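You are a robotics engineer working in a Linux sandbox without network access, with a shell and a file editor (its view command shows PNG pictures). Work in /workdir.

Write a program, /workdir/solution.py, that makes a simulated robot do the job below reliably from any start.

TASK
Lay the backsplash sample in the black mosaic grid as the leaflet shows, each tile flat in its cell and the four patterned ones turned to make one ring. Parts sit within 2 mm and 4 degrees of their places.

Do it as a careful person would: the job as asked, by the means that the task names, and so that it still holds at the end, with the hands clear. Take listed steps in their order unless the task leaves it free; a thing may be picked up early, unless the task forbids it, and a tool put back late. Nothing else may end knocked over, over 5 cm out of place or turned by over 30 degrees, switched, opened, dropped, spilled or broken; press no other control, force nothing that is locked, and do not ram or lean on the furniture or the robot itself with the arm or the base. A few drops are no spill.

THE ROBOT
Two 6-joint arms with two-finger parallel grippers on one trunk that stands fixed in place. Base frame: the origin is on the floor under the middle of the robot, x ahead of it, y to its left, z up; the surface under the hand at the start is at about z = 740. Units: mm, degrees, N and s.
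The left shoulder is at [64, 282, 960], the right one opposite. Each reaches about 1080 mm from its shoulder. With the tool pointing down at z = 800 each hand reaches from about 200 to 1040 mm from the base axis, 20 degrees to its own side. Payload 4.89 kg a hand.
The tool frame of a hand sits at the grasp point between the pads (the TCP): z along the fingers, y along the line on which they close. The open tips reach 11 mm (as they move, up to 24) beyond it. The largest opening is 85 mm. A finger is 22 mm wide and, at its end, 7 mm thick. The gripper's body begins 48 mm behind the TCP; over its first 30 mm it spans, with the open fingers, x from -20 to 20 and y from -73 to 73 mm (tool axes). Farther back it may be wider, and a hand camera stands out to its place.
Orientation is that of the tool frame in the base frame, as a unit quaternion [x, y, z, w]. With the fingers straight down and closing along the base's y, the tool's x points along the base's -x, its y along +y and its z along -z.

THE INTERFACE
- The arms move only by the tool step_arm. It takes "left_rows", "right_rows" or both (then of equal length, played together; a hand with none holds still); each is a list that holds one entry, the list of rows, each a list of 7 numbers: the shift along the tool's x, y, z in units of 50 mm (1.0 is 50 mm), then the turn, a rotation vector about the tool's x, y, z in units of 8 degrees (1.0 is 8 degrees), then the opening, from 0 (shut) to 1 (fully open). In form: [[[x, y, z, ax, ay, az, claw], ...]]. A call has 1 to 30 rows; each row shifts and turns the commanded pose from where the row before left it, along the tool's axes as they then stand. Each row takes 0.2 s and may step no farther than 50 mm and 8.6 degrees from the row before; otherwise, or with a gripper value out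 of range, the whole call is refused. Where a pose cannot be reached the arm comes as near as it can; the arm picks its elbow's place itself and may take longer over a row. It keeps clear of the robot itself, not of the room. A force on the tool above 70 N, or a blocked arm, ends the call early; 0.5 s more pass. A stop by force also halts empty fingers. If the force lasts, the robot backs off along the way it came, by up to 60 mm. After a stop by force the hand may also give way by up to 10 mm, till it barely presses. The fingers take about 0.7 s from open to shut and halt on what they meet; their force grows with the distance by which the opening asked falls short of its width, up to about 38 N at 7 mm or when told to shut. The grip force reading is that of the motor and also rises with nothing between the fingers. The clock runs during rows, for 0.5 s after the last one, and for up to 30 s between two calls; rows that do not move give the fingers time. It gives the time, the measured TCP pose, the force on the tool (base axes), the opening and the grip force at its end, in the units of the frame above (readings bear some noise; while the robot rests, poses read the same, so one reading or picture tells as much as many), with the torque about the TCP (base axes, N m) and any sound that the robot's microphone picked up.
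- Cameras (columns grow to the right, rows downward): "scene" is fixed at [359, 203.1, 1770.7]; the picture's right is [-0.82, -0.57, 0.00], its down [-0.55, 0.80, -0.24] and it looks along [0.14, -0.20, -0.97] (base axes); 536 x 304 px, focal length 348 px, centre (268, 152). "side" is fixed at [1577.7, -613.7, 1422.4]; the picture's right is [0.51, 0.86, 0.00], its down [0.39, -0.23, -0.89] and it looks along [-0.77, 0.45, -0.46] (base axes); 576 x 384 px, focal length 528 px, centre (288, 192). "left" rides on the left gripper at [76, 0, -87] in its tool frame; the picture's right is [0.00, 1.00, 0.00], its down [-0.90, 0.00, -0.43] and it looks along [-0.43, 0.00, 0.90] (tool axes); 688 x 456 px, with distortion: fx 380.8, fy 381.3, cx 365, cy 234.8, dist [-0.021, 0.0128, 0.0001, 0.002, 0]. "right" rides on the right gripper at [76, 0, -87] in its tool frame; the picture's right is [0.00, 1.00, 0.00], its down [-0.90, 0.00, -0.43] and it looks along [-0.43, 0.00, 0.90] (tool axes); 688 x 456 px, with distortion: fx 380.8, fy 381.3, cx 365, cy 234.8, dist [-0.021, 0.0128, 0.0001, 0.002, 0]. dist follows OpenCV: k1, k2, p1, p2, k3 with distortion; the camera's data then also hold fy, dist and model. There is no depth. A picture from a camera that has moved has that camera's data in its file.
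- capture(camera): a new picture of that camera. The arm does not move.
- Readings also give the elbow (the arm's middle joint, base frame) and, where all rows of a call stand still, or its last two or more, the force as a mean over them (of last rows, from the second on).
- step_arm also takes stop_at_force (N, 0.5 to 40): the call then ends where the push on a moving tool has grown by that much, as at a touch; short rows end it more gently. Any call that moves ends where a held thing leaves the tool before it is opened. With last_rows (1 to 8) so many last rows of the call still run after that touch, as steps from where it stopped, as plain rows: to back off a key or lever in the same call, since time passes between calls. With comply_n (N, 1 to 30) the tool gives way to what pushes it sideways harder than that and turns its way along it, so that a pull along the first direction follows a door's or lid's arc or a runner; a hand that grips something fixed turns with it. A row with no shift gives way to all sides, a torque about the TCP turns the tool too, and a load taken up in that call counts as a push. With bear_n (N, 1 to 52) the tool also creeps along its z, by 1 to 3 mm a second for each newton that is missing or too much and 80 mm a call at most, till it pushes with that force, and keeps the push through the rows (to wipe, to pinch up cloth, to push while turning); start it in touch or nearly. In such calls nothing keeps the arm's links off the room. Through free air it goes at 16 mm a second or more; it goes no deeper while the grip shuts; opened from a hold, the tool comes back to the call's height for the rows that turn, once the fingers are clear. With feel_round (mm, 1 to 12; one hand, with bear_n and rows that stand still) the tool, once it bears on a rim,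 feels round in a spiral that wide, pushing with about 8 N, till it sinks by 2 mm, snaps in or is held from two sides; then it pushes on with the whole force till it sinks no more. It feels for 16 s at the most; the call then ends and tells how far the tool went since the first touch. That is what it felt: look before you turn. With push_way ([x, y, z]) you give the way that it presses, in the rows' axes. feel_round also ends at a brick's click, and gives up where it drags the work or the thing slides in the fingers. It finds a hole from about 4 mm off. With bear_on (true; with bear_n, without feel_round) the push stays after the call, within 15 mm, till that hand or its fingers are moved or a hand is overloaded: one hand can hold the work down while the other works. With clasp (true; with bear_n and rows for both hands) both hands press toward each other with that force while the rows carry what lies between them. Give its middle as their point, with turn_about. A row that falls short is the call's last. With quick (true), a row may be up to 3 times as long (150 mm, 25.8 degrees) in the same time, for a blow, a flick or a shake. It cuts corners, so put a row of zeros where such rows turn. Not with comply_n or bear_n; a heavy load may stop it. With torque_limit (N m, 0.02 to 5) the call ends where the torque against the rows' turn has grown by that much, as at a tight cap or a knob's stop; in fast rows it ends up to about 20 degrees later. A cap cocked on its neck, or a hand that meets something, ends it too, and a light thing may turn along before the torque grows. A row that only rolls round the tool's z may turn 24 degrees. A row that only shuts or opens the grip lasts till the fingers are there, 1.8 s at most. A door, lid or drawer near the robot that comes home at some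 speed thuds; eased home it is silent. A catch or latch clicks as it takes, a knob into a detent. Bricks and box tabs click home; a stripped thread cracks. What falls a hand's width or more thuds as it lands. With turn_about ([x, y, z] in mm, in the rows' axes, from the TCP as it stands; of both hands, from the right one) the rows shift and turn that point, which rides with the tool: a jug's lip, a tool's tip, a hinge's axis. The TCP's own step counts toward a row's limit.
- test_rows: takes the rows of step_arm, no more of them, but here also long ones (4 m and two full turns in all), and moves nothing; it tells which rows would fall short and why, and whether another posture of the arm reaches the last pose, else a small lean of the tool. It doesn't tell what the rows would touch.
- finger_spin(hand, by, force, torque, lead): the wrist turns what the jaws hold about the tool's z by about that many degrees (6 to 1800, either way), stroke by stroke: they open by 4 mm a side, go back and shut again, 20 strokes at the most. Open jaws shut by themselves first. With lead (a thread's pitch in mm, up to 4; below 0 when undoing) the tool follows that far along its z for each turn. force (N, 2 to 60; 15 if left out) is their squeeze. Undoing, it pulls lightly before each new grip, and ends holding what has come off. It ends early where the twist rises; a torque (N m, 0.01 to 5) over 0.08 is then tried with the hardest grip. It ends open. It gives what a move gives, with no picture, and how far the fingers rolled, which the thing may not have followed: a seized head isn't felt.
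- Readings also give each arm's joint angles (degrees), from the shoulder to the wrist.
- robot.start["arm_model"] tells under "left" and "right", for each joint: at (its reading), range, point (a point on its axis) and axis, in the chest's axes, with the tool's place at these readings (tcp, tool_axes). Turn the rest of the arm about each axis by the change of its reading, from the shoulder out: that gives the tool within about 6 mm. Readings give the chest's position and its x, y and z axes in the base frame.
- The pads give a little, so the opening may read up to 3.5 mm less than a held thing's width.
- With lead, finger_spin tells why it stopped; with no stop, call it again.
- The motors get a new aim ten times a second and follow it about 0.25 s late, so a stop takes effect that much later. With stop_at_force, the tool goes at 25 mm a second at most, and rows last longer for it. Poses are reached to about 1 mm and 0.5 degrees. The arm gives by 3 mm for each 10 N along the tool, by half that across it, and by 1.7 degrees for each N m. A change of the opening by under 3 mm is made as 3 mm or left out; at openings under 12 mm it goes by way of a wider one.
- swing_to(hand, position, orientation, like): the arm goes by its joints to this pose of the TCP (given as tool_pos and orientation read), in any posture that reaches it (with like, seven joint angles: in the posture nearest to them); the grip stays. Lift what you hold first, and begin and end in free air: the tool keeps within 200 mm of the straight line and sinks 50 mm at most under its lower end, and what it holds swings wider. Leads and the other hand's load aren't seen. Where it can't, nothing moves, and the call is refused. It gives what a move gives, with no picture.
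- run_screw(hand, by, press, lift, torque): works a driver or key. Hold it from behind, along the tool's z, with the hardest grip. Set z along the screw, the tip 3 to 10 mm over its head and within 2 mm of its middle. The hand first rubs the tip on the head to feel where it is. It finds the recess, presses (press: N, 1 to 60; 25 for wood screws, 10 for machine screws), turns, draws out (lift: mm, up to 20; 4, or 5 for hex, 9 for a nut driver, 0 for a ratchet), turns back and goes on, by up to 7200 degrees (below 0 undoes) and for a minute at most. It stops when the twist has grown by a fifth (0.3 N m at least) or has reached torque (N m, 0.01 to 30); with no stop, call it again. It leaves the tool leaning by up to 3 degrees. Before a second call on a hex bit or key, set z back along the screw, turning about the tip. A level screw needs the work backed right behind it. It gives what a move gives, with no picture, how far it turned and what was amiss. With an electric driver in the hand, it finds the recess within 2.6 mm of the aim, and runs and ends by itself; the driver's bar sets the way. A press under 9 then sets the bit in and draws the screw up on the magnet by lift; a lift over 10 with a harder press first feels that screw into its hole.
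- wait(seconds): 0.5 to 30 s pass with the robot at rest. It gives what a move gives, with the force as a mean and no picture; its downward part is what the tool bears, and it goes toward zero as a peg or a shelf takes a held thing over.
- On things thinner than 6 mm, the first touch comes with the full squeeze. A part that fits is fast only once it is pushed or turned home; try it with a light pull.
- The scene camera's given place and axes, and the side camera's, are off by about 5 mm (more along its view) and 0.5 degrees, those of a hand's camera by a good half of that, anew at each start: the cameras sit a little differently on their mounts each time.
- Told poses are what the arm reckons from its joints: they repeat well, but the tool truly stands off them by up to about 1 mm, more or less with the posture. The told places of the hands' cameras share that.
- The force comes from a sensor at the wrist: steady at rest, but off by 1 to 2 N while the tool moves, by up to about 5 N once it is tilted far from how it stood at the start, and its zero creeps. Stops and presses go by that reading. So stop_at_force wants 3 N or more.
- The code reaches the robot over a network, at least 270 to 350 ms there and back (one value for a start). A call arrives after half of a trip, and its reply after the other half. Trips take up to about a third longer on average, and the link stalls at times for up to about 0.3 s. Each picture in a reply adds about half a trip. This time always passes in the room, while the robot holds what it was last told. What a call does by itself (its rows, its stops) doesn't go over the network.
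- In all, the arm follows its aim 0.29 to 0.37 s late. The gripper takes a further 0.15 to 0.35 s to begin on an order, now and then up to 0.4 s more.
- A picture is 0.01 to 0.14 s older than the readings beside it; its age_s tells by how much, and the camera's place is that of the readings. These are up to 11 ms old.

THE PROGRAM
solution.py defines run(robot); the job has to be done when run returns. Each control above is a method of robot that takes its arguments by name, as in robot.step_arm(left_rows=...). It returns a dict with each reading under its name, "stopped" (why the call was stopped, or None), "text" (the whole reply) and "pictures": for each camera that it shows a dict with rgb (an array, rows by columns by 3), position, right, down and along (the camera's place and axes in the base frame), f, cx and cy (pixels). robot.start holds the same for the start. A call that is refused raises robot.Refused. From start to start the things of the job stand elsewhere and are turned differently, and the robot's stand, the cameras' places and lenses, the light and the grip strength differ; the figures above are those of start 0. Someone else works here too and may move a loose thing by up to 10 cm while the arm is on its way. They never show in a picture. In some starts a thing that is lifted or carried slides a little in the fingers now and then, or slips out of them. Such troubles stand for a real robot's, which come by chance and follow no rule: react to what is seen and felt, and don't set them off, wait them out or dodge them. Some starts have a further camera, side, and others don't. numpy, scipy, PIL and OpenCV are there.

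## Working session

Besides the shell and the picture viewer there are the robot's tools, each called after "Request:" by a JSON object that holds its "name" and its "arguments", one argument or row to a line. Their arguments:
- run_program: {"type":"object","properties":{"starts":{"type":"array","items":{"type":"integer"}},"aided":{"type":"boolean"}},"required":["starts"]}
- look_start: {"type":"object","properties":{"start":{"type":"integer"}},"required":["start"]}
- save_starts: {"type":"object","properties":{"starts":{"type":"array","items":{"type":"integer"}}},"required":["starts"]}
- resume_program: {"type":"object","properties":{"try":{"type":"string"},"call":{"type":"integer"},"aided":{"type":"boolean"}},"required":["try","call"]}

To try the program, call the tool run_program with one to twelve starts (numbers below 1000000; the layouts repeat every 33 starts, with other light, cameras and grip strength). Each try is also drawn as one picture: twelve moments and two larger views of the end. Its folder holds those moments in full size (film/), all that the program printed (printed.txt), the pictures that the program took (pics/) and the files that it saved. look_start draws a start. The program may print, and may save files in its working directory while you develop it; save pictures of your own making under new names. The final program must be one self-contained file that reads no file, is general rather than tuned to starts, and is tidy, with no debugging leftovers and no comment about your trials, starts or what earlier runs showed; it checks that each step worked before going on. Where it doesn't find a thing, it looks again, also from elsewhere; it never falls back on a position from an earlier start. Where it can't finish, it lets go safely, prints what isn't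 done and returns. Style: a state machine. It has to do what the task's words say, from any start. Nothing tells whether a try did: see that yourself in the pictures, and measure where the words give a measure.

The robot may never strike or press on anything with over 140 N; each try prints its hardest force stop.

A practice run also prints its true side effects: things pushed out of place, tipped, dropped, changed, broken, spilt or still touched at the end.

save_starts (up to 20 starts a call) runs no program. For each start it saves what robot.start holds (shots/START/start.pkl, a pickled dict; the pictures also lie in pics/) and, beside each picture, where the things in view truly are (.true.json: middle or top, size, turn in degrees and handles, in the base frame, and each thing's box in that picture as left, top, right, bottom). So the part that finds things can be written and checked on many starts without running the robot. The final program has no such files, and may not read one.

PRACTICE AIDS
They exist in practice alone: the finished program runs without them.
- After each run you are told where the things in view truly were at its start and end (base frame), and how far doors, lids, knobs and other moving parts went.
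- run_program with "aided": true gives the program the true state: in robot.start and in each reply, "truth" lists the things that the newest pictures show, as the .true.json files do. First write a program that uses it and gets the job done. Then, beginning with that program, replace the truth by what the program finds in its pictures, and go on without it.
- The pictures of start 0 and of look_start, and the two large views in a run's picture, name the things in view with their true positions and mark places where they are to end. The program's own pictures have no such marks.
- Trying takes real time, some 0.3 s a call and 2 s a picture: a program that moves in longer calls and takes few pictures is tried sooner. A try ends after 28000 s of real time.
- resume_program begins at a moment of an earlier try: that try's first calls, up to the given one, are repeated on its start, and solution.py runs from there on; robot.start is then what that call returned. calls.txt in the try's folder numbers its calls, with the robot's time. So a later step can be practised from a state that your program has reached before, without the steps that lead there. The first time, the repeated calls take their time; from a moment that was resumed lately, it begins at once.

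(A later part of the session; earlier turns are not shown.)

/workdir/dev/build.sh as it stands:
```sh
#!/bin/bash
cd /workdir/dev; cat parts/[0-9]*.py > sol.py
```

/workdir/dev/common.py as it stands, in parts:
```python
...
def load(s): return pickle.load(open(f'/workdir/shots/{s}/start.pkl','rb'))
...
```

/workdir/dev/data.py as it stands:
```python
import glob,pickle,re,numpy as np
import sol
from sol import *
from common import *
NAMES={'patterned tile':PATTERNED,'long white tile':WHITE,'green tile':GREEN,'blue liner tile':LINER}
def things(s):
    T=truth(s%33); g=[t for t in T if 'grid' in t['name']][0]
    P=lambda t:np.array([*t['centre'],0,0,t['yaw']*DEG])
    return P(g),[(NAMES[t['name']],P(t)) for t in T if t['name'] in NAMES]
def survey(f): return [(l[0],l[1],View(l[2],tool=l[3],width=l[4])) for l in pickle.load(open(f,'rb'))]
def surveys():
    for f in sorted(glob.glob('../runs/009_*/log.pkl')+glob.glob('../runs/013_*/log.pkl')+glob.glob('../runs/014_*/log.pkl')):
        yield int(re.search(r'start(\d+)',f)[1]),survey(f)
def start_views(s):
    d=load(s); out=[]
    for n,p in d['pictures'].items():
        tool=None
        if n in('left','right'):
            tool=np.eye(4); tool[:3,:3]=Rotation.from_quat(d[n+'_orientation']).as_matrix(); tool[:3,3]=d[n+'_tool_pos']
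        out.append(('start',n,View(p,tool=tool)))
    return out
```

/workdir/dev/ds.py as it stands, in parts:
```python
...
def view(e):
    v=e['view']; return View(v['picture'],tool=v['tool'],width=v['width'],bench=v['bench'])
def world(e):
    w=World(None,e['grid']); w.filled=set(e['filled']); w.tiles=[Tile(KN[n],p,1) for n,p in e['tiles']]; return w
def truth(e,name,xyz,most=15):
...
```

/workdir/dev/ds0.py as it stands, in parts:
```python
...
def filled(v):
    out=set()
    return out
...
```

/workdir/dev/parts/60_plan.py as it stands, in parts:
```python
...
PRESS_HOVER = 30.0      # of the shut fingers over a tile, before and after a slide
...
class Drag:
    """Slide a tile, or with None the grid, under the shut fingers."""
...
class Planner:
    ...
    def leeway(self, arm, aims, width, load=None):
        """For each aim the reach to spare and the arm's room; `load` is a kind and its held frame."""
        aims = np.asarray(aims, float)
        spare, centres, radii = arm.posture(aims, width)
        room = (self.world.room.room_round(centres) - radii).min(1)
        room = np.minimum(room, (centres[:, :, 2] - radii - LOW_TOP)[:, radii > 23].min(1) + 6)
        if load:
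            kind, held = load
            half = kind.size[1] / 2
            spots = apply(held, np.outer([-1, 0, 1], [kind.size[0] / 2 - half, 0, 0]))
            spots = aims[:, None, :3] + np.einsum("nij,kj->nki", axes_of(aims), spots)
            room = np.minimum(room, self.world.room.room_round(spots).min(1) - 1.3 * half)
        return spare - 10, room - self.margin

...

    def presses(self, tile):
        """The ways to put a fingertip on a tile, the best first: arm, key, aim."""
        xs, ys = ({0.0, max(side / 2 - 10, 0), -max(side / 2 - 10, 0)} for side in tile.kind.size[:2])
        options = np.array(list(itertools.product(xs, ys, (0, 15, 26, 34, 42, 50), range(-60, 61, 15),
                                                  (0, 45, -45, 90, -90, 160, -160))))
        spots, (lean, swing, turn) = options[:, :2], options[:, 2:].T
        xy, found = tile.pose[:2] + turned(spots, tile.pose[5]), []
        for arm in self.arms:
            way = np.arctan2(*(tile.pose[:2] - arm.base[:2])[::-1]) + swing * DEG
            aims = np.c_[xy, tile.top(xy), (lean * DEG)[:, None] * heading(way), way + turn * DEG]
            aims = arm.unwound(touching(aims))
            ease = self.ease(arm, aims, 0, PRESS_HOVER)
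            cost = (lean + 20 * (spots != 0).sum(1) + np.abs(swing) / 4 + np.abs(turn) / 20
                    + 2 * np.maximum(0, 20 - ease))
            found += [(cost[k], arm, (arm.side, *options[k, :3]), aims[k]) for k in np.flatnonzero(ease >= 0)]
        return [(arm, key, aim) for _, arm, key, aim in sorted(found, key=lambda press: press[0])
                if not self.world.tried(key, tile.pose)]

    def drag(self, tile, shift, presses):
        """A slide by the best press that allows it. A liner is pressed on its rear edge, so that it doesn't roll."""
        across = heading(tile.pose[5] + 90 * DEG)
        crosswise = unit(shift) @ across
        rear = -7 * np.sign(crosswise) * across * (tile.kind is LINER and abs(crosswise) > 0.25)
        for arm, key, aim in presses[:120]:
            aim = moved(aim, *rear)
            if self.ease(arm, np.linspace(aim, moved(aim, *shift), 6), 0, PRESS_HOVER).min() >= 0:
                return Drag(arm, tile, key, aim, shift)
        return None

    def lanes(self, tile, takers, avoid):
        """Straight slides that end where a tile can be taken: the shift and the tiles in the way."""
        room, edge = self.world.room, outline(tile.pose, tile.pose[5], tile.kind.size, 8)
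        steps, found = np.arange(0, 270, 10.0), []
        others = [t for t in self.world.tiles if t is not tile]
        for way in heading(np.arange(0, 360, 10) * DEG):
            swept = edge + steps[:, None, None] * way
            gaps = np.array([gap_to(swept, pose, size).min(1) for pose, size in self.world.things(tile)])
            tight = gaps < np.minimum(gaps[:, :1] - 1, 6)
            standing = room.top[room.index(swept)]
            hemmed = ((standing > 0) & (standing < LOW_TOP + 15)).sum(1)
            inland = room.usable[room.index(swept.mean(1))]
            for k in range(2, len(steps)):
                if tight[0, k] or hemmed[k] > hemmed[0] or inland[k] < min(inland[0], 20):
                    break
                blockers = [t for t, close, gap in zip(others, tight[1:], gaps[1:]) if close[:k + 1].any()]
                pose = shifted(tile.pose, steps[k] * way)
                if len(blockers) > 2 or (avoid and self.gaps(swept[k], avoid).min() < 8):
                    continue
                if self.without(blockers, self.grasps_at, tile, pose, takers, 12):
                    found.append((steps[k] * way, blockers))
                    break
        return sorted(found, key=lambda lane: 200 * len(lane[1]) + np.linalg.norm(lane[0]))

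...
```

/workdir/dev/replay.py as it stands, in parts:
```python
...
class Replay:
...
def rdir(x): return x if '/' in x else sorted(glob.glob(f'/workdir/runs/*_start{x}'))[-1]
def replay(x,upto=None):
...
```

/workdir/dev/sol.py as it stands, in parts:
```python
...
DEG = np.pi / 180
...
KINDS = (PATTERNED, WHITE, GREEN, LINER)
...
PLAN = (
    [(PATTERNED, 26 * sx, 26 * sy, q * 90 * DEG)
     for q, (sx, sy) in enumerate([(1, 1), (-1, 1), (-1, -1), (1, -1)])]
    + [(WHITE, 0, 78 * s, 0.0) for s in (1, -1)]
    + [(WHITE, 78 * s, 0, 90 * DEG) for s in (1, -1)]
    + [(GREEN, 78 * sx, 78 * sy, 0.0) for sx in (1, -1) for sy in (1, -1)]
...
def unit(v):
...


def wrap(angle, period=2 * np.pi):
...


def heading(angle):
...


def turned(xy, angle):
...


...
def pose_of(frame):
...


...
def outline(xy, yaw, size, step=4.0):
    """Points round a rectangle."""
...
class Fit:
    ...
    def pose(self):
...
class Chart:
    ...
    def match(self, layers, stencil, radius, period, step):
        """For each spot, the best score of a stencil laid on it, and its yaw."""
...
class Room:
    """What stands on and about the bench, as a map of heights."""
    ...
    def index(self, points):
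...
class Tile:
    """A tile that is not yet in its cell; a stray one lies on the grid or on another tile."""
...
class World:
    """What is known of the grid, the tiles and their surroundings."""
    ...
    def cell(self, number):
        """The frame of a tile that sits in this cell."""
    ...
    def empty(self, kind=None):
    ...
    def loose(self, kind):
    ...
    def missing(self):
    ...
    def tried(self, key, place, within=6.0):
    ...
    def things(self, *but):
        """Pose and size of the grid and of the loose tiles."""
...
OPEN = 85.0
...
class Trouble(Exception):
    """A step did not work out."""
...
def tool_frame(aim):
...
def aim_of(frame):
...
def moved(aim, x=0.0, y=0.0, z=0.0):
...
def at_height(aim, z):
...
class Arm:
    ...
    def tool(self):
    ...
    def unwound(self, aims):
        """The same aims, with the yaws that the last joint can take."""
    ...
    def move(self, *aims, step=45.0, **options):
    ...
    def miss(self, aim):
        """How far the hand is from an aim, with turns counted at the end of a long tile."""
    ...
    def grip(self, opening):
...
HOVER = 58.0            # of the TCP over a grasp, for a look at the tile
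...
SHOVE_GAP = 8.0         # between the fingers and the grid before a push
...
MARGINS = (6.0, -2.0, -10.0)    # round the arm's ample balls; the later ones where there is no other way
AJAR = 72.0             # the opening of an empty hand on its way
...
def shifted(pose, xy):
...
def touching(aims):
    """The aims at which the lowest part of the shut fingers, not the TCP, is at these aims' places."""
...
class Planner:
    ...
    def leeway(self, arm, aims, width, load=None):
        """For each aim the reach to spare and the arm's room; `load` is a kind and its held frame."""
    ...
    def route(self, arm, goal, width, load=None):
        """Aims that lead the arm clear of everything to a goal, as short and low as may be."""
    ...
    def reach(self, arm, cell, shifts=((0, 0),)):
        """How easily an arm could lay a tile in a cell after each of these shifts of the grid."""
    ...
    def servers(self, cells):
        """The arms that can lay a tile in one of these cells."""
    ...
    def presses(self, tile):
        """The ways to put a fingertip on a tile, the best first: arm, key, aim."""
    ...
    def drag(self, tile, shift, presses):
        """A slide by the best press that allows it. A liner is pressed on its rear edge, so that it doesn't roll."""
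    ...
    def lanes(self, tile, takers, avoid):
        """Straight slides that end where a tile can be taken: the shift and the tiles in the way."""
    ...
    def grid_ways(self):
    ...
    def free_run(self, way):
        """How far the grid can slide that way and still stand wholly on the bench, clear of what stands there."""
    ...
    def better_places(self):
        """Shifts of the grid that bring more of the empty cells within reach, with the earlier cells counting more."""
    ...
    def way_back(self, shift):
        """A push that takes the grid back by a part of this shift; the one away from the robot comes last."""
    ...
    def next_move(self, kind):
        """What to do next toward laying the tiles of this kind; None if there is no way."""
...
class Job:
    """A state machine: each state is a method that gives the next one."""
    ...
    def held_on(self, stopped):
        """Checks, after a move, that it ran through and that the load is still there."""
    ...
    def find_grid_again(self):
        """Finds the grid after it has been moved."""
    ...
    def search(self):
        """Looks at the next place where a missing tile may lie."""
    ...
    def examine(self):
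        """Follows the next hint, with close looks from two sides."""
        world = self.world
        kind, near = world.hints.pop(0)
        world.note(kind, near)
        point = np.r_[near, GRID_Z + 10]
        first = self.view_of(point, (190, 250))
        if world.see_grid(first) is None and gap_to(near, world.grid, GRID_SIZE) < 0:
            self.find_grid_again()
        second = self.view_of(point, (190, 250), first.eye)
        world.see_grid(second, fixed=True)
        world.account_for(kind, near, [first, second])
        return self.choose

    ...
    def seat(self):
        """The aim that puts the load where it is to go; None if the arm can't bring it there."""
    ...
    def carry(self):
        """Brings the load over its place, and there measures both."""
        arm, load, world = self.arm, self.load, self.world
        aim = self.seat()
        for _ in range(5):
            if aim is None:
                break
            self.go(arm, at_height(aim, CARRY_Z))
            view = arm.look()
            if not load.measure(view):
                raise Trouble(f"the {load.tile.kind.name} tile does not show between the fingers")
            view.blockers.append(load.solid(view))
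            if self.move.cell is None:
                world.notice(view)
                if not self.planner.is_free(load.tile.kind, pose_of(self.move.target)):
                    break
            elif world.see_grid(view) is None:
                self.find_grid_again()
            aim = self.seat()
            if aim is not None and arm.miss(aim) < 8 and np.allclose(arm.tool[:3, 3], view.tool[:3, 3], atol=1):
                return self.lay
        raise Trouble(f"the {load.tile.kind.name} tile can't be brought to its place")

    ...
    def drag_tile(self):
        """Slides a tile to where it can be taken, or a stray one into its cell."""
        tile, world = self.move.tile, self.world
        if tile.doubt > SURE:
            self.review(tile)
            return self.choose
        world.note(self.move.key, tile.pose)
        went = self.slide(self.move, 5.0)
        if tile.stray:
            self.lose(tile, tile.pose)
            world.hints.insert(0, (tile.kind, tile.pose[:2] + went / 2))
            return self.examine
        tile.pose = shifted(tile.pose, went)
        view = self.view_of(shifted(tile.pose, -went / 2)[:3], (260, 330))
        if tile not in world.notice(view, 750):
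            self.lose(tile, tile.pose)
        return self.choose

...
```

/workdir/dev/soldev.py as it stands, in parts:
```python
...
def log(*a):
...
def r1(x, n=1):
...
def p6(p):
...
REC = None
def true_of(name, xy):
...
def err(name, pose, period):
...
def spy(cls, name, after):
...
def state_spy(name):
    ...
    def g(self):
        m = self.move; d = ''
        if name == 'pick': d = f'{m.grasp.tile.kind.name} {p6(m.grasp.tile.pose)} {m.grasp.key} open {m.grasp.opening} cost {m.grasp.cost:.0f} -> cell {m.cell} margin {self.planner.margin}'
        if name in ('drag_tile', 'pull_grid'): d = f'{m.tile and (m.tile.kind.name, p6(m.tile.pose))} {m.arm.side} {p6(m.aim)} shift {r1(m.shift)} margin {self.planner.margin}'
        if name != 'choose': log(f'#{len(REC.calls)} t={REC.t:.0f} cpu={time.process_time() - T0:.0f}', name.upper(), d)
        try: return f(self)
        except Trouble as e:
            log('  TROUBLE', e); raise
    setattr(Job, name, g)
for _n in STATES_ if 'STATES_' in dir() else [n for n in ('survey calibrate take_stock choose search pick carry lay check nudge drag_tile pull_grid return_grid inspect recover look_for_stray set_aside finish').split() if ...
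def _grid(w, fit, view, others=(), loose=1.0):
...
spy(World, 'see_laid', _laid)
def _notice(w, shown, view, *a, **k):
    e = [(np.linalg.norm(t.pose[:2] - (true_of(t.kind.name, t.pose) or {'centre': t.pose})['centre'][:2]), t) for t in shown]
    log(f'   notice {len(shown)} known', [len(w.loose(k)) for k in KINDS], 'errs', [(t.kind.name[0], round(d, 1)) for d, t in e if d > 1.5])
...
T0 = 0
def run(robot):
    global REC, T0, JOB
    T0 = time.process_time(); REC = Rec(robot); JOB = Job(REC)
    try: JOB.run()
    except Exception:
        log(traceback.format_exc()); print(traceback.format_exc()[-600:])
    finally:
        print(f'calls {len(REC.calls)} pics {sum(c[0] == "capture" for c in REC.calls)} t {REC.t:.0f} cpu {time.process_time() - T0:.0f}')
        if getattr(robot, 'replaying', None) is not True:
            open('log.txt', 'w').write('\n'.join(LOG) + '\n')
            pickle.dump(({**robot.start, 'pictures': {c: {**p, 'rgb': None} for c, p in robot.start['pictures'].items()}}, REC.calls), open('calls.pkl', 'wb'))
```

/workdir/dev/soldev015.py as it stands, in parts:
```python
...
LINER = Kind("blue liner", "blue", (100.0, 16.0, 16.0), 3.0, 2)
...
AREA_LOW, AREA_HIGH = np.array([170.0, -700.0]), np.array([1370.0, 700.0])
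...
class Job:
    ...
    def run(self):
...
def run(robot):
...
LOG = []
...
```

```bash
cd /workdir/dev
python3 - <<'EOF'
p='parts/70_job.py'; s=open(p).read()
def sub(a,b,cnt=1):
    global s
    assert s.count(a)==cnt,(a,s.count(a)); s=s.replace(a,b)
def between(a,b,new):
    global s
    i=s.index(a); j=s.index(b,i) if b else len(s); s=s[:i]+new+s[j:]
sub('''        aim = self.seat()
        for _ in range(5):
            if aim is None:''','''        for _ in range(5):
            aim = self.seat()
            if aim is None:''')
sub('''                self.find_grid_again()
            aim = self.seat()
            if aim is not None and arm.miss(aim) < 8 and np.allclose(arm.tool[:3, 3], view.tool[:3, 3], atol=1):''','''                self.find_grid_again()
                continue
            aim = self.seat()
            if aim is not None and arm.miss(aim) < 8:''')
sub('''                self.find_grid_again()
                return self.inspect
''','''                self.find_grid_again()
                raise Trouble("the grid does not show as a whole")
''')
sub("        tile.pose = shifted(tile.pose, went)\n","        tile.pose, tile.doubt = shifted(tile.pose, went), 10.0\n")
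open(p,'w').write(s)

p='wrap.py'; s=open(p).read()
between("        if name in ('drag_tile'","        if name != 'choose'","""        if name in ('drag_tile', 'move_grid'): d = f'{type(m).__name__} {getattr(m, "tile", None) and (m.tile.kind.name, p6(m.tile.pose), m.tile.stray)} {tuple(x if isinstance(x, str) else round(float(x)) for x in m.key)} {p6(m.aim)} shift {r1(m.shift)} margin {self.planner.margin}'
        if name == 'examine': d = str([(k.name, r1(x, 0)) for k, x in self.world.hints])
        if name == 'search': d = str(r1(self.unsearched[0], 0)) + str([k.name for k in self.world.missing()])
""")
sub("{m.grasp.tile.kind.name} {p6(m.grasp.tile.pose)}","{m.grasp.tile.kind.name}{' STRAY' * m.grasp.tile.stray} {p6(m.grasp.tile.pose)}")
between("for _n in STATES_","def _notice","""for _n in 'survey calibrate take_stock choose look_closer search examine pick carry lay check put_back set_down drag_tile move_grid inspect return_grid recover finish'.split(): state_spy(_n)
def _grid(w, fit, view, *a, **k):
    log('   grid', fit and f'{p6(fit.pose)} n {fit.support} share {fit.share:.2f} {err("grid", fit.pose, 180)}')
spy(World, 'see_grid', _grid)
_misfit, LASTMIS = misfit, [None]
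def misfit(*a):
    LASTMIS[0] = _misfit(*a); return LASTMIS[0]
def _sits(w, ok, view, cell):
    t = true_of(PLAN[cell][0].name, w.cell(cell)[:3, 3]); c = pose_of(w.cell(cell))
    if ok is not True or len(w.filled) < 16 or LASTMIS[0] > 1.5:
        log(f'   sits {cell} {ok} mis {LASTMIS[0] and round(LASTMIS[0], 1)}', t and f"true off {r1(np.array(t['centre']) - c[:3])} {wrap(t['yaw'] - c[5] / DEG, 360 / PLAN[cell][0].turns):.0f} tilt {t['tilt']}")
    LASTMIS[0] = None
spy(World, 'sits', _sits)
spy(World, 'find_stray', lambda w, t, views, kind, near: log('   stray', t and f'{p6(t.pose)} {err(kind.name, t.pose, 360 / kind.turns)}'))
spy(World, 'see_stray', lambda w, ok, view, t: log('   see_stray', ok, f'{p6(t.pose)} {err(t.kind.name, t.pose, 360 / t.kind.turns)}'))
""")
sub("T0 = 0\n","""T0 = 0
FAULTS = {}
RNG = None
_travel, _let_go = Job.travel, Job.let_go
def travel(self, goal):
    if self.load and not hasattr(self.load, 'diced'):
        self.load.diced = True
        if RNG.random() < FAULTS.get('drop', 0):
            arm = self.arm; start, end = arm.aim, arm.unwound(goal); share = RNG.uniform(0.45, 1.0)
            _travel(self, start + share * (end - start))
            log(f'  FAULT drop at {p6(arm.aim)}'); arm.grip(arm.width + 12); arm.opening = 0.0
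            self.held_on('injected')
    _travel(self, goal)
def let_go(self):
    if self.move.cell is not None and self.load.troubles == 0 and not self.load.tile.stray and RNG.random() < FAULTS.get('miss', 0):
        arm = self.arm; off = RNG.uniform(3, 9) * heading(RNG.uniform(0, 7)); turn = RNG.choice([0, 0, RNG.uniform(-14, 14)])
        log(f'  FAULT miss by {r1(off)} {turn:.0f}')
        arm.move(moved(arm.aim, z=12), arm.aim + [*off, 12, 0, 0, turn * DEG], step=10.0)
    _let_go(self)
Job.travel, Job.let_go = travel, let_go
""")
sub("    global REC, T0, JOB\n","    global REC, T0, JOB, RNG\n    RNG = np.random.default_rng(int(abs(sum(robot.start['left_tool_pos'])) * 10) + FAULTS.get('seed', 0))\n")
open(p,'w').write(s)

p='ds.py'; s=open(p).read(); sub("World(None,e['grid'])","World(e['grid'])"); open(p,'w').write(s)
EOF
cat > mk.sh <<'EOF'
#!/bin/bash
# dev build: solution.py = program + logging wrapper; $1 = python dict of faults
cd /workdir/dev; ./build.sh; cat sol.py wrap.py > soldev.py; [ -n "$1" ] && echo "FAULTS.update($1)" >> soldev.py; python3 -c "import soldev" && cp soldev.py ../solution.py
EOF
cat > t_plan.py <<'EOF'
from data import *
import time,sys
class R: pass
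def simulate(s,w,verbose=False):
    r=R(); r.start=load(s%33); rd=dict(r.start); arms=[Arm(r,x,rd) for x in ('left','right')]; P=Planner(w,arms)
    def setaim(a,aim):
        F=tool_frame(aim); rd[a.side+'_tool_pos']=F[:3,3]; rd[a.side+'_orientation']=Rotation.from_matrix(F[:3,:3]).as_quat()
    def park(a): return a.rest
    for a in arms: setaim(a,park(a)); a.parked=True
    out=[];t0=time.time(); tmax=0; home=w.grid.copy()
    def go(a,aim,width,load=None):
        for b in arms:
            if b is not a and not b.parked: go(b,park(b),AJAR); b.parked=True
        way=next(P.route(a,aim,width,load),None); a.parked=False
        if way is None: out.append('NOROUTE')
        elif load and max(x[2] for x in way)>aim[2]+30: out.append(f'high{max(x[2] for x in way):.0f}')
        setaim(a,aim)
    for it in range(60):
        t=time.time()
        if w.empty(): kind=PLAN[w.empty()[0]][0]; m=P.next_move(kind)
        else:
            m=P.way_back((home-w.grid)[:2])
            if m is None: out.append(f'end{(w.grid-home)[:2].round()}'); break
        tmax=max(tmax,time.time()-t)
        if P.margin!=MARGINS[0]: out.append(f'[m{P.margin:.0f}]')
        if m is None: out.append(f'STUCK {kind.name} {[t.pose[:2].round().tolist() for t in w.loose(kind)]} cells {[len(P.servers([c])) for c in w.empty()]}'); break
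        if isinstance(m,Shove):
            go(m.arm,moved(m.aim,z=HOVER),OPEN); setaim(m.arm,moved(m.aim,*m.shift,HOVER)); d=m.shift-SHOVE_GAP*unit(m.shift); w.grid=shifted(w.grid,d); out.append(f'SHOVE{m.key[0][0]}{d.round()}')
        elif isinstance(m,Drag):
            go(m.arm,moved(m.aim,z=35),0); setaim(m.arm,moved(m.aim,*m.shift,35))
            if m.tile: m.tile.pose=shifted(m.tile.pose,m.shift); out.append(f'drag({m.tile.kind.name[0]},{m.key[0][0]}{int(m.key[3])},{np.linalg.norm(m.shift):.0f})')
            else: d=m.shift-4*unit(m.shift); w.grid=shifted(w.grid,d); out.append(f'HOOK{m.key[2]}{d.round()}')
        else:
            g=m.grasp; go(g.arm,moved(g.aim,z=HOVER),AJAR); load_=(g.tile.kind,g.held); setaim(g.arm,moved(g.aim,z=47))
            aim=aim_of(m.target@np.linalg.inv(g.held)); go(g.arm,at_height(aim,g.aim[2]+47),48,load_)
            if m.cell is None: out.append(f'move({g.tile.kind.name[0]},{g.arm.side[0]})'); g.tile.pose=pose_of(m.target)
            else: w.tiles.remove(g.tile); w.filled.add(m.cell); out.append(g.arm.side[0]+(f'{g.key[2]}' if g.key[2] else ''))
    print(s,len(w.filled),f'{time.time()-t0:.0f}s max {tmax:.1f}',' '.join(out),flush=True)
def cached(f):
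    s=int(re.search(r'w(\d+)',f)[1]); old=pickle.load(open(f,'rb')); g,T=things(s)
    w=World(old.grid); w.room=old.room
    for t in old.tiles: t.kind=[k for k in KINDS if k==t.kind][0]
    extra=[Tile(t.kind,t.pose,1) for t in old.tiles if not any(k is t.kind and np.linalg.norm(t.pose[:2]-q[:2])<20 for k,q in T)]
    w.tiles=[Tile(k,q,1) for k,q in T]+extra[:16-len(T)]
    return s,w
if __name__=='__main__':
  for f in sorted(glob.glob('cache/w*.pkl')):
    s=int(re.search(r'w(\d+)',f)[1])
    if len(sys.argv)>1 and str(s) not in sys.argv: continue
    simulate(*cached(f))
EOF
./build.sh; cat sol.py wrap.py > soldev.py; python3 -c "import soldev"; (python3 t_plan.py 33 35 40 41 44 46 > /tmp/a.txt 2>&1 & python3 t_plan.py 49 50 53 54 60 61 > /tmp/b.txt 2>&1; wait); cat /tmp/a.txt /tmp/b.txt
```

```text
33 16 8s max 1.4 l l r r-7 r l l l l r drag(g,l26,60) r-7 drag(g,l15,20) l-7 r r r drag(b,r34,40) l end[0. 0.]
35 16 9s max 1.4 l l r r r l l move(b,r) drag(l,r26,100) r r r r l l l-12 r drag(b,r15,50) r-12 end[0. 0.]
40 16 8s max 1.3 l r r l l l l l-22 l l r drag(g,r15,20) r-7 l l l drag(b,l15,50) l end[0. 0.]
41 16 12s max 2.4 l l l l l l drag(l,r26,40) l-22 drag(l,l26,80) l l r r drag(g,r15,40) r7 r r l drag(b,r15,40) r-22 end[0. 0.]
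44 16 9s max 1.7 r r r move(l,r) drag(p,r26,70) r-7 r l l drag(l,r26,90) r-22 r r r7 l l l r-22 drag(b,r34,150) r-22 end[0. 0.]
46 16 15s max 3.8 r r drag(p,r15,40) l7 drag(p,l26,80) l-7 l l l drag(l,l0,40) l22 l l r drag(g,r26,140) l7 r r r drag(b,l15,30) r end[0. 0.]
49 16 6s max 1.1 r r l r r r l l r r drag(g,l26,80) r-7 drag(g,l26,80) l-7 l l r r end[0. 0.]
50 15 16s max 2.9 l l r drag(p,r15,50) r7 l l drag(l,l15,50) l22 drag(l,l15,40) l l l r r r r drag(b,r26,70) l-22 [m-10] STUCK blue liner [[1046.0, 69.0]] cells [2]
53 16 7s max 2.1 r r r l l r r r r r l l-7 l l r drag(b,r34,160) move(b,r) l-22 end[0. 0.]
54 16 10s max 1.6 r l l move(l,l) drag(p,l34,130) l-7 l l l r-12 r r-7 l l r r drag(b,r26,80) r-12 drag(b,r26,90) r-22 end[0. 0.]
60 16 7s max 1.2 l l r r r r l l l r r r-7 l l drag(b,r26,60) l drag(b,r42,130) l end[0. 0.]
61 16 13s max 2.8 r l drag(p,r15,50) r-7 [m-10] drag(p,r50,190) r-7 r r-22 l drag(l,r26,40) l r r r r-7 r r r drag(b,r26,90) r end[0. 0.]
```

```bash
cd /workdir/dev; cat > /tmp/t.py <<'EOF'
import sys; sys.path.insert(0,'.')
from t_plan import *
s,w=cached('cache/w50.pkl'); simulate(s,w)
r=R(); r.start=load(s%33); rd=dict(r.start); arms=[Arm(r,x,rd) for x in ('left','right')]; P=Planner(w,arms)
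t=w.tiles[0]; print(t.pose.round(2), t.pose[5]/DEG)
for P.margin in MARGINS:
    pr=P.presses(t); print(P.margin,len(pr),[(a.side,np.array(k[1:]).tolist()) for a,k,_ in pr[:4]])
    ln=P.lanes(t,arms,()); print([(l[0].round().tolist(),len(l[1])) for l in ln[:8]])
    print([P.drag(t,l[0],pr) is not None for l in ln[:8]])
EOF
python3 /tmp/t.py; grep -A3 "DRAG_TILE ('blue" /workdir/runs/014_start17/log.txt /workdir/runs/014_start17/printed.txt 2>/dev/null | cut -c1-220 | head -20
```

```text
50 15 15s max 2.9 l l r drag(p,r15,50) r7 l l drag(l,l15,50) l22 drag(l,l15,40) l l l r r r r drag(b,r26,70) l-22 [m-10] STUCK blue liner [[1046.0, 69.0]] cells [2]
[1046.     69.    748.      0.      0.      1.69] 97.0
6.0 0 []
[([-158.0, 28.0], 0), ([-170.0, 0.0], 0), ([-177.0, -31.0], 0), ([-197.0, -72.0], 0), ([-182.0, -105.0], 0), ([-169.0, -141.0], 0), ([-148.0, -176.0], 0), ([-130.0, -225.0], 0)]
[False, False, False, False, False, False, False, False]
-2.0 0 []
[([-158.0, 28.0], 0), ([-160.0, 58.0], 0), ([-170.0, 0.0], 0), ([-177.0, -31.0], 0), ([-197.0, -72.0], 0), ([-182.0, -105.0], 0), ([-169.0, -141.0], 0), ([-148.0, -176.0], 0)]
[False, False, False, False, False, False, False, False]
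-10.0 5 [('left', [40.0, 0.0, 50.0]), ('left', [40.0, 0.0, 50.0]), ('left', [40.0, 0.0, 50.0]), ('left', [40.0, 0.0, 50.0])]
[([-141.0, 51.0], 0), ([-158.0, 28.0], 0), ([-147.0, 85.0], 0), ([-170.0, 0.0], 0), ([-177.0, -31.0], 0), ([-197.0, -72.0], 0), ([-182.0, -105.0], 0), ([-169.0, -141.0], 0)]
[False, False, False, False, False, False, False, False]
```

```bash
cd /workdir/dev; ls /workdir/runs/014_start17; grep -n -i -A4 "drag" /workdir/runs/014_start17/printed.txt | grep -i -A4 "blue" | cut -c1-200 | tail -30; cat > /tmp/t.py <<'EOF'
import sys; sys.path.insert(0,'.')
from t_plan import *
s,w=cached('cache/w50.pkl')
r=R(); r.start=load(s%33); rd=dict(r.start); arms=[Arm(r,x,rd) for x in ('left','right')]; P=Planner(w,arms)
t=[t for t in w.tiles if t.pose[0]>1040 and t.kind is LINER][0]; print(t.pose, w.grid)
for arm in arms:
  for x in (-40,0,40):
    for lean in (34,42,50,58):
      best=[]
      for swing,turn in itertools.product(range(-60,61,15),(0,45,-45,90,-90,160,-160)):
        xy=t.pose[:2]+turned([x,0],t.pose[5]); way=np.arctan2(*(t.pose[:2]-arm.base[:2])[::-1])+swing*DEG
        aim=arm.unwound(touching([*xy,756,*(lean*DEG*heading(way)),way+turn*DEG]))
        sp,ro=P.leeway(arm,[aim,moved(aim,z=30)],0); best.append((min(sp.min(),ro.min()),sp.min(),ro.min(),swing,turn))
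      print(arm.side,x,lean,np.round(max(best)))
top=w.room.top; im=np.clip((top-740)/1.2,0,255).astype(np.uint8); im=cv2.cvtColor(im,cv2.COLOR_GRAY2BGR); im[...,1]=np.maximum(im[...,1],(w.room.inland>0)*50)
im=cv2.resize(im,None,fx=3,fy=3,interpolation=cv2.INTER_NEAREST)
for p,sz in w.things():
    q=((outline(p,p[5],sz)-AREA_LOW)/5*3)[:,::-1].astype(np.int32); cv2.polylines(im,[q],True,(0,0,255))
cv2.imwrite('o.png',im[::-1,::-1])
EOF
python3 /tmp/t.py
```

```text
calls.txt
film
film.png
pics
printed.txt
solution.py
[1046.           69.          748.            0.            0.
    1.69296937] [628.  10. 750.   0.   0.   0.]
left -40 34 [-38. -35. -38.  15. -45.]
left -40 42 [-30. -30. -27.  30.  90.]
left -40 50 [-24.  -1. -24.  15. -90.]
left -40 58 [-26.   2. -26.  15. 160.]
left 0 34 [-38. -29. -38.  30. -45.]
left 0 42 [-23.   8. -23.  15.  90.]
left 0 50 [-17.   0. -17.  30. -90.]
left 0 58 [ -22.   -1.  -22.   30. -160.]
left 40 34 [-30.  -4. -30.  30.  90.]
left 40 42 [-17.  11. -17.  30.  90.]
left 40 50 [-13.  20. -13.  30.  90.]
left 40 58 [ -21.   19.  -21.   30. -160.]
right -40 34 [-46. -46.   5.   0.  90.]
right -40 42 [-26. -26.   4.   0.  90.]
right -40 50 [-13. -13.  -9.   0.  90.]
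right -40 58 [ -20.  -17.  -20.   15. -160.]
right 0 34 [-59. -59.  13.   0.  90.]
right 0 42 [-39. -39.   4.   0.  90.]
right 0 50 [-26. -26.  -9.   0.  90.]
right 0 58 [ -24.  -22.  -24.    0. -160.]
right 40 34 [-73. -73.  16.   0.  90.]
right 40 42 [-54. -54.   4.   0.  90.]
right 40 50 [-41. -41.  -9.   0.  90.]
right 40 58 [-35. -35. -29.   0.  90.]
```

View /workdir/dev/o.png

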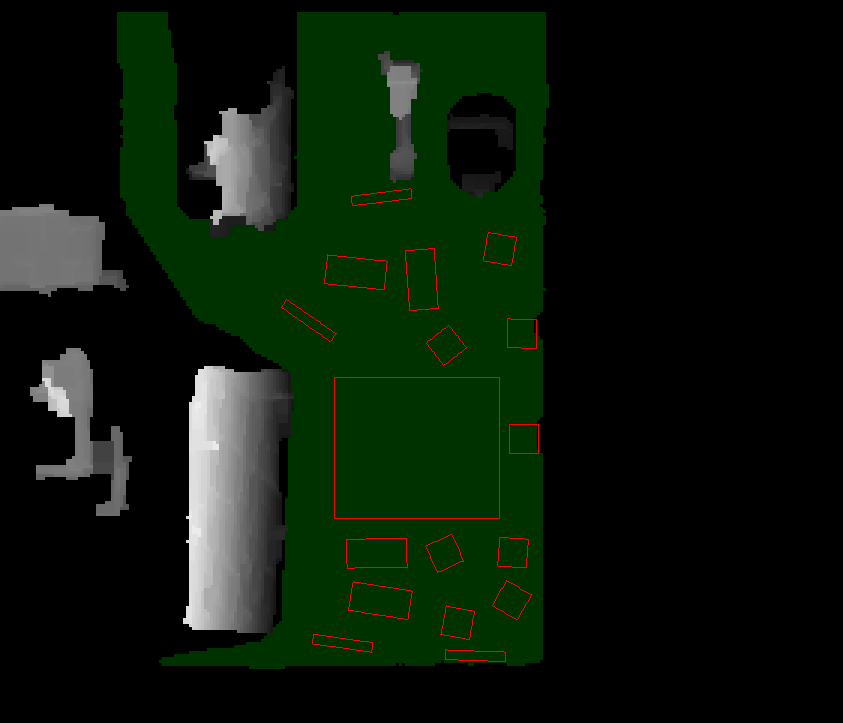

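```bash
cd /workdir/runs/014_start17; wc printed.txt calls.txt; tail -c 1500 printed.txt; tail -62 calls.txt | cut -c1-200
```

```text
    2    13    60 printed.txt
  562  2248 11674 calls.txt
  564  2261 11734 total
Done: all tiles are laid.
calls 562 pics 102 t 1072 cpu 134
501 961.5 s step_arm
502 963.2 s step_arm
503 963.6 s test_rows
504 965.9 s step_arm
505 966.2 s capture
506 967.2 s test_rows
507 969.1 s step_arm
508 969.4 s capture
509 972.0 s test_rows
510 974.5 s step_arm
511 976.0 s step_arm
512 977.4 s step_arm
513 979.5 s step_arm
514 981.0 s step_arm
515 987.4 s step_arm
516 988.5 s step_arm
517 990.3 s step_arm
518 990.6 s test_rows
519 993.0 s step_arm
520 993.3 s capture
521 994.2 s test_rows
522 996.1 s step_arm
523 996.4 s capture
524 998.2 s test_rows
525 999.9 s step_arm
526 1000.2 s capture
527 1003.1 s test_rows
528 1009.0 s step_arm
529 1009.4 s test_rows
530 1015.3 s step_arm
531 1016.9 s step_arm
532 1018.2 s step_arm
533 1020.1 s step_arm
534 1021.6 s step_arm
535 1028.6 s step_arm
536 1030.0 s step_arm
537 1031.7 s step_arm
538 1032.1 s test_rows
539 1034.2 s step_arm
540 1034.5 s capture
541 1035.7 s test_rows
542 1040.8 s step_arm
543 1041.1 s capture
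544 1043.3 s step_arm
545 1044.7 s step_arm
546 1046.9 s step_arm
547 1048.8 s step_arm
548 1050.8 s step_arm
549 1051.1 s test_rows
550 1054.3 s step_arm
551 1054.5 s capture
552 1056.2 s step_arm
553 1058.0 s step_arm
554 1059.8 s step_arm
555 1061.1 s step_arm
556 1063.5 s step_arm
557 1063.8 s capture
558 1064.5 s test_rows
559 1066.3 s step_arm
560 1066.6 s capture
561 1067.1 s test_rows
562 1071.5 s step_arm
```

```bash
cd /workdir/dev
python3 - <<'EOF'
p='parts/60_plan.py'; s=open(p).read()
def sub(a,b,cnt=1):
    global s
    assert s.count(a)==cnt,(a,s.count(a)); s=s.replace(a,b)
def between(a,b,new):
    global s
    i=s.index(a); j=s.index(b,i) if b else len(s); s=s[:i]+new+s[j:]
between('    def presses(','    def lanes(','''    def presses(self, tile):
        """The ways to put a fingertip on a tile, the best first: arm, key (side, spot and lean) and aim."""
        xs, ys = ((0.0, off, -off) for off in np.maximum(np.array(tile.kind.size[:2]) / 2 - 9, 7))
        options = np.array(list(itertools.product(xs, ys, (0, 15, 26, 34, 42, 50), range(-60, 61, 15),
                                                  (0, 45, -45, 90, -90, 160, -160))))
        spots, (lean, swing, turn) = options[:, :2], options[:, 2:].T
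        xy, found = tile.pose[:2] + turned(spots, tile.pose[5]), []
        for arm in self.arms:
            way = np.arctan2(*(tile.pose[:2] - arm.base[:2])[::-1]) + swing * DEG
            aims = np.c_[xy, tile.top(xy), (lean * DEG)[:, None] * heading(way), way + turn * DEG]
            aims = arm.unwound(touching(aims))
            ease = self.ease(arm, aims, 0, PRESS_HOVER)
            cost = (lean + 20 * (np.abs(spots) > 7).sum(1) + np.abs(swing) / 4 + np.abs(turn) / 20
                    + 2 * np.maximum(0, 20 - ease))
            found += [(cost[k], arm, (arm.side, *options[k, :3]), aims[k]) for k in np.flatnonzero(ease >= 0)]
        return [(arm, key, aim) for _, arm, key, aim in sorted(found, key=lambda press: press[0])
                if not self.world.tried(key, tile.pose)]

    def drag(self, tile, shift, presses):
        """A slide by the best press that allows it. A liner that goes sideways tends to roll unless it is
        pressed on its rear edge."""
        if tile.kind is LINER:
            crosswise = unit(shift) @ heading(tile.pose[5] + 90 * DEG)
            rear = [press for press in presses if press[1][2] * crosswise < -1.5]
            presses = rear[:40] + [press for press in presses if press[1][2] == 0]
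        return next((Drag(arm, tile, key, aim, shift) for arm, key, aim in presses[:80]
                     if self.ease(arm, np.linspace(aim, moved(aim, *shift), 6), 0, PRESS_HOVER).min() >= 0), None)

''')
sub("return spare - 10, room - self.margin","return spare - 4 - max(self.margin, 0), room - self.margin")
open(p,'w').write(s)
EOF
sed -i 's/{m.key\[0\]\[0\]}{int(m.key\[3\])}/{m.key[0][0]}{np.array(m.key[1:]).astype(int)}/' t_plan.py
./build.sh; (python3 t_plan.py 33 35 40 41 44 46 > /tmp/a.txt 2>&1 & python3 t_plan.py 49 50 53 54 60 61 > /tmp/b.txt 2>&1; wait); cat /tmp/a.txt /tmp/b.txt
```

```text
33 16 10s max 1.9 l l r r-7 r l l l l r drag(g,l[ 0  0 26],60) r-7 drag(g,l[ 0  0 15],20) l-7 r r r drag(b,r[ 0  7 34],40) l end[0. 0.]
35 16 8s max 1.2 l l r r r l l move(b,r) drag(l,r[ 0  0 26],100) r r r r l l l-12 r drag(b,r[ 0 -7 15],50) r-12 end[0. 0.]
40 16 8s max 1.3 l r r l l l l l-22 l l r drag(g,r[ 0  0 15],20) r-7 l l l drag(b,l[ 0  7 15],50) l end[0. 0.]
41 16 14s max 2.8 l l l l l l drag(l,r[ 0  0 26],40) l-22 drag(l,l[ 0  0 26],80) l l r r drag(g,r[ 0  0 15],40) r7 r r l drag(b,r[ 0  7 15],40) r-22 end[0. 0.]
44 16 10s max 1.9 r r r move(l,r) drag(p,r[ 0  0 26],70) r-7 r l l drag(l,r[ 0  0 26],90) r-22 r r r7 l l l r-22 drag(b,r[-41  -7  34],150) r-22 end[0. 0.]
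46 16 16s max 3.9 r r drag(p,r[ 0  0 15],40) l7 drag(p,l[ 0  0 26],80) l-7 l l l drag(l,l[-41   0   0],40) l22 l l r drag(g,r[ 0  0 26],140) l7 r r r drag(b,l[ 0 -7 15],30) r end[0. 0.]
49 16 8s max 1.3 r r l r r r l l r r drag(g,l[ 0  0 26],80) r-7 drag(g,l[ 0  0 26],80) l-7 l l r r end[0. 0.]
50 16 16s max 2.4 l l r drag(p,r[ 0  0 15],50) r7 l l drag(l,l[ 0  0 15],50) l22 drag(l,l[ 0  0 15],40) l l l r r r r drag(b,r[ 0  7 26],70) l-22 [m-10] drag(b,l[41  0 50],170) move(b,l) r end[0. 0.]
53 16 8s max 2.0 r r r l l r r r r r l l-7 l l r drag(b,r[-41   7  34],160) move(b,r) l-22 end[0. 0.]
54 16 11s max 1.7 r l l move(l,l) drag(p,l[  0 -15  34],130) l-7 l l l r-12 r r-7 l l r r drag(b,r[ 0 -7 26],80) r-12 drag(b,r[ 0 -7 26],90) r-22 end[0. 0.]
60 16 8s max 1.4 l l r r r r l l l r r r-7 l l drag(b,r[ 0 -7 26],60) l drag(b,r[ 0  7 42],130) l end[0. 0.]
61 16 13s max 2.7 r l drag(p,r[ 0  0 15],50) r-7 [m-2] drag(p,r[15  0 50],180) r-7 r r-22 l drag(l,r[ 0  0 26],40) l r r r r-7 r r r drag(b,r[ 0  7 26],90) r end[0. 0.]
```

```bash
cd /workdir/dev; cat > mkw2.py <<'EOF'
"""mkw2.py module rundir : world after take_stock -> cache/v<start>.pkl (plain data)"""
import sys,importlib,pickle,re,replay
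M=importlib.import_module(sys.argv[1])
for x in sys.argv[2:]:
    d=replay.rdir(x); n=[int(l.split()[0][1:]) for l in open(d+'/log.txt') if re.match(r'#\d+ .* (PICK|DRAG_TILE|PULL_GRID|MOVE_GRID)',l)][0]
    M.LOG.clear(); M.run(replay.Replay(d,n)); w=M.JOB.world
    pickle.dump(dict(room=w.room.__dict__,grid=w.grid,tiles=[(t.kind.name,t.pose,t.doubt) for t in w.tiles]),open(f"cache/v{d.split('start')[-1]}.pkl",'wb'))
EOF
(python3 mkw2.py soldev015 6 4 >/dev/null 2>&1 & python3 mkw2.py soldev015 3 30 > /dev/null 2>&1; wait); ls cache | grep ^v
python3 - <<'EOF'
p='t_plan.py'; s=open(p).read()
s=s[:s.index("if __name__")]+'''def plain(f):
    s=int(re.search(r'v(\\d+)',f)[1]); d=pickle.load(open(f,'rb')); w=World(d['grid']); w.room=Room.__new__(Room); w.room.__dict__.update(d['room'])
    w.tiles=[Tile([k for k in KINDS if k.name==n][0],p,1) for n,p,_ in d['tiles']]
    return s,w
if __name__=='__main__':
  for f in sorted(glob.glob('cache/[vw]*.pkl')):
    if len(sys.argv)>1 and re.search(r'(\\d+)',f)[1] not in sys.argv: continue
    simulate(*(cached if 'cache/w' in f else plain)(f))
'''
open(p,'w').write(s)
EOF
python3 t_plan.py 3 4 6 30
```

```text
v3.pkl
v30.pkl
v4.pkl
v6.pkl
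3 16 9s max 1.6 l l r r r l l drag(l,r[ 0  0 15],60) r-22 r r r l l r move(b,r) SHOVEl[  11. -165.] r move(b,l) r-22 SHOVEr[-11. 165.] end[0. 0.]
30 16 8s max 1.6 r r r l-7 l r drag(l,r[ 0  0 26],80) r-12 drag(l,r[ 0  0 15],40) r-22 r r r7 l r r r drag(b,l[ 0 -7 15],40) l end[0. 0.]
4 16 7s max 1.6 move(g,l) move(p,l) HOOK4[-80.   7.] r r l l l l r r-12 r r l l l l-22 r r-22 SHOVEr[80. -7.] end[ 0. -0.]
6 16 10s max 1.3 HOOK4[-80.  -1.] l l r r r22 r-22 l l l l r drag(g,r[15  0  0],30) move(g,r) l7 l l r SHOVEr[-1. 75.] move(b,r) l22 SHOVEl[  1. -75.] SHOVEl[80.  1.] end[ 0. -0.]
```

```bash
cd /workdir/dev; cat > /tmp/t.py <<'EOF'
import sys; sys.path.insert(0,'.')
from t_plan import *
ims=[]
for n in (3,6):
    s,w=plain(f'cache/v{n}.pkl')
    r=R(); r.start=load(s%33); rd=dict(r.start); arms=[Arm(r,x,rd) for x in ('left','right')]; P=Planner(w,arms)
    print(n,w.grid.round(2),[(way.round(2).tolist(),P.free_run(way)) for way in P.grid_ways()])
    print([round(max(P.reach(a,c)[0] for a in arms)) for c in range(16)]); print([x.round().tolist() for x in P.better_places()[:40]])
    top=w.room.top; im=np.clip((top-740)/1.2,0,255).astype(np.uint8); im=cv2.cvtColor(im,cv2.COLOR_GRAY2BGR); im[...,1]=np.maximum(im[...,1],(w.room.inland>0)*50)
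    im=cv2.resize(im,None,fx=2,fy=2,interpolation=cv2.INTER_NEAREST)
    for p,sz in w.things():
        q=((outline(p,p[5],sz)-AREA_LOW)/5*2)[:,::-1].astype(np.int32); cv2.polylines(im,[q],True,(0,0,255))
    ims.append(im[::-1,::-1])
cv2.imwrite('o.png',np.hstack(ims))
EOF
python3 /tmp/t.py; grep PULL_GRID /workdir/runs/015_start{3,6}/log.txt | cut -c1-200
```

```text
3 [791.28 -27.15 750.     0.     0.     1.64] [([-0.07, 1.0], np.float64(105.0)), ([-1.0, -0.07], np.float64(25.0)), ([0.07, -1.0], np.float64(250.0)), ([1.0, 0.07], np.float64(85.0))]
[46, 46, 46, 45, 46, 8, 46, 46, 46, 27, 46, 34, 55, -18, 55, -9]
[[11.0, -165.0], [12.0, -170.0], [12.0, -175.0], [12.0, -180.0], [13.0, -185.0], [13.0, -190.0], [13.0, -195.0], [14.0, -200.0], [14.0, -205.0], [14.0, -210.0], [15.0, -214.0], [15.0, -219.0], [15.0, -224.0], [16.0, -229.0], [16.0, -234.0], [16.0, -239.0], [17.0, -244.0], [17.0, -249.0], [-25.0, -2.0], [10.0, -150.0], [11.0, -155.0], [11.0, -160.0], [-4.0, 60.0], [-4.0, 65.0], [-5.0, 70.0], [-5.0, 75.0], [-3.0, 50.0], [-4.0, 55.0], [-5.0, 80.0], [-6.0, 85.0], [-6.0, 90.0], [-20.0, -1.0], [5.0, -80.0], [6.0, -85.0], [6.0, -90.0], [7.0, -95.0], [7.0, -100.0], [7.0, -105.0], [8.0, -110.0], [8.0, -115.0]]
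6 [862.38 -41.11 750.     0.     0.     1.59] [([-0.02, 1.0], np.float64(250.0)), ([-1.0, -0.02], np.float64(90.0)), ([0.02, -1.0], np.float64(250.0)), ([1.0, 0.02], np.float64(40.0))]
[35, 46, 9, -12, 46, -49, 22, 46, 46, -49, 46, -22, 55, -94, 55, -66]
[[-80.0, -1.0], [-85.0, -1.0], [-90.0, -1.0], [-75.0, -1.0], [-65.0, -1.0], [-70.0, -1.0], [-60.0, -1.0], [-4.0, 250.0], [-4.0, 230.0], [-4.0, 235.0], [-4.0, 240.0], [-4.0, 245.0], [3.0, -205.0], [3.0, -210.0], [3.0, -215.0], [4.0, -220.0], [4.0, -225.0], [4.0, -230.0], [4.0, -235.0], [4.0, -240.0], [4.0, -245.0], [4.0, -250.0], [3.0, -180.0], [3.0, -185.0], [3.0, -190.0], [3.0, -195.0], [3.0, -200.0], [-3.0, 175.0], [-3.0, 180.0], [-3.0, 185.0], [-3.0, 190.0], [-3.0, 195.0], [-3.0, 200.0], [-3.0, 205.0], [-3.0, 210.0], [-3.0, 215.0], [-4.0, 220.0], [-4.0, 225.0], [-3.0, 155.0], [-3.0, 160.0]]
/workdir/runs/015_start3/log.txt:#48 t=113 cpu=60 PULL_GRID None left [703.5, -33.2, 778.7, 0.0, 0.0, 3.9] shift [-29.9, -2.1] margin 6.0
/workdir/runs/015_start6/log.txt:#46 t=103 cpu=62 PULL_GRID None left [774.4, -42.5, 778.7, 0.0, 0.0, 0.9] shift [-120.0, -2.0] margin 6.0
```

View /workdir/dev/o.png

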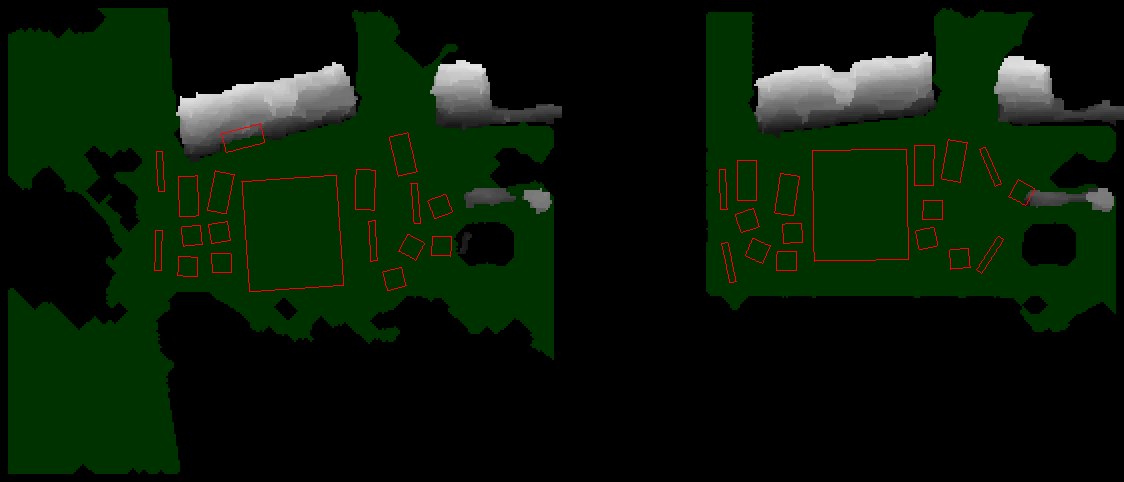

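```bash
cd /workdir/dev; cat show.py; grep " pic " /workdir/runs/015_start3/log.txt | head -14 | tr '\n' ' '
```

```text
# show.py run first last [cols w]: montage of the k-th captures (by order); or with 'c' prefix by call numbers
import sys; from replay import *; from mont import *
d=rdir(sys.argv[1]); F=pics(d)
calls=[int(l.split()[0]) for l in open(d+'/calls.txt') if l.split()[-1]=='capture']
sel=[]
for a in sys.argv[2].split(','):
    lo,hi=(a.split('-')+[a])[:2]; sel+=[(c,f) for c,f in zip(calls,F) if int(lo)<=c<=int(hi)]
cols=int(sys.argv[3]) if len(sys.argv)>3 else 4; w=int(sys.argv[4]) if len(sys.argv)>4 else 344
save('/workdir/dev/o.png',montage([cv2.imread(f)[...,::-1] for c,f in sel],cols,w,[f"{c} {f.split('_')[-1][0]}" for c,f in sel])); print(len(sel))
   #3 pic left    #4 pic right    #6 pic left    #7 pic right    #9 pic left    #10 pic right    #12 pic left    #13 pic right    #15 pic left    #16 pic right    #18 pic left    #19 pic right    #23 pic left    #26 pic left 
```

```bash
cd /workdir/dev; python3 show.py 3 3,4,12,13 2 560
```

```text
4
```

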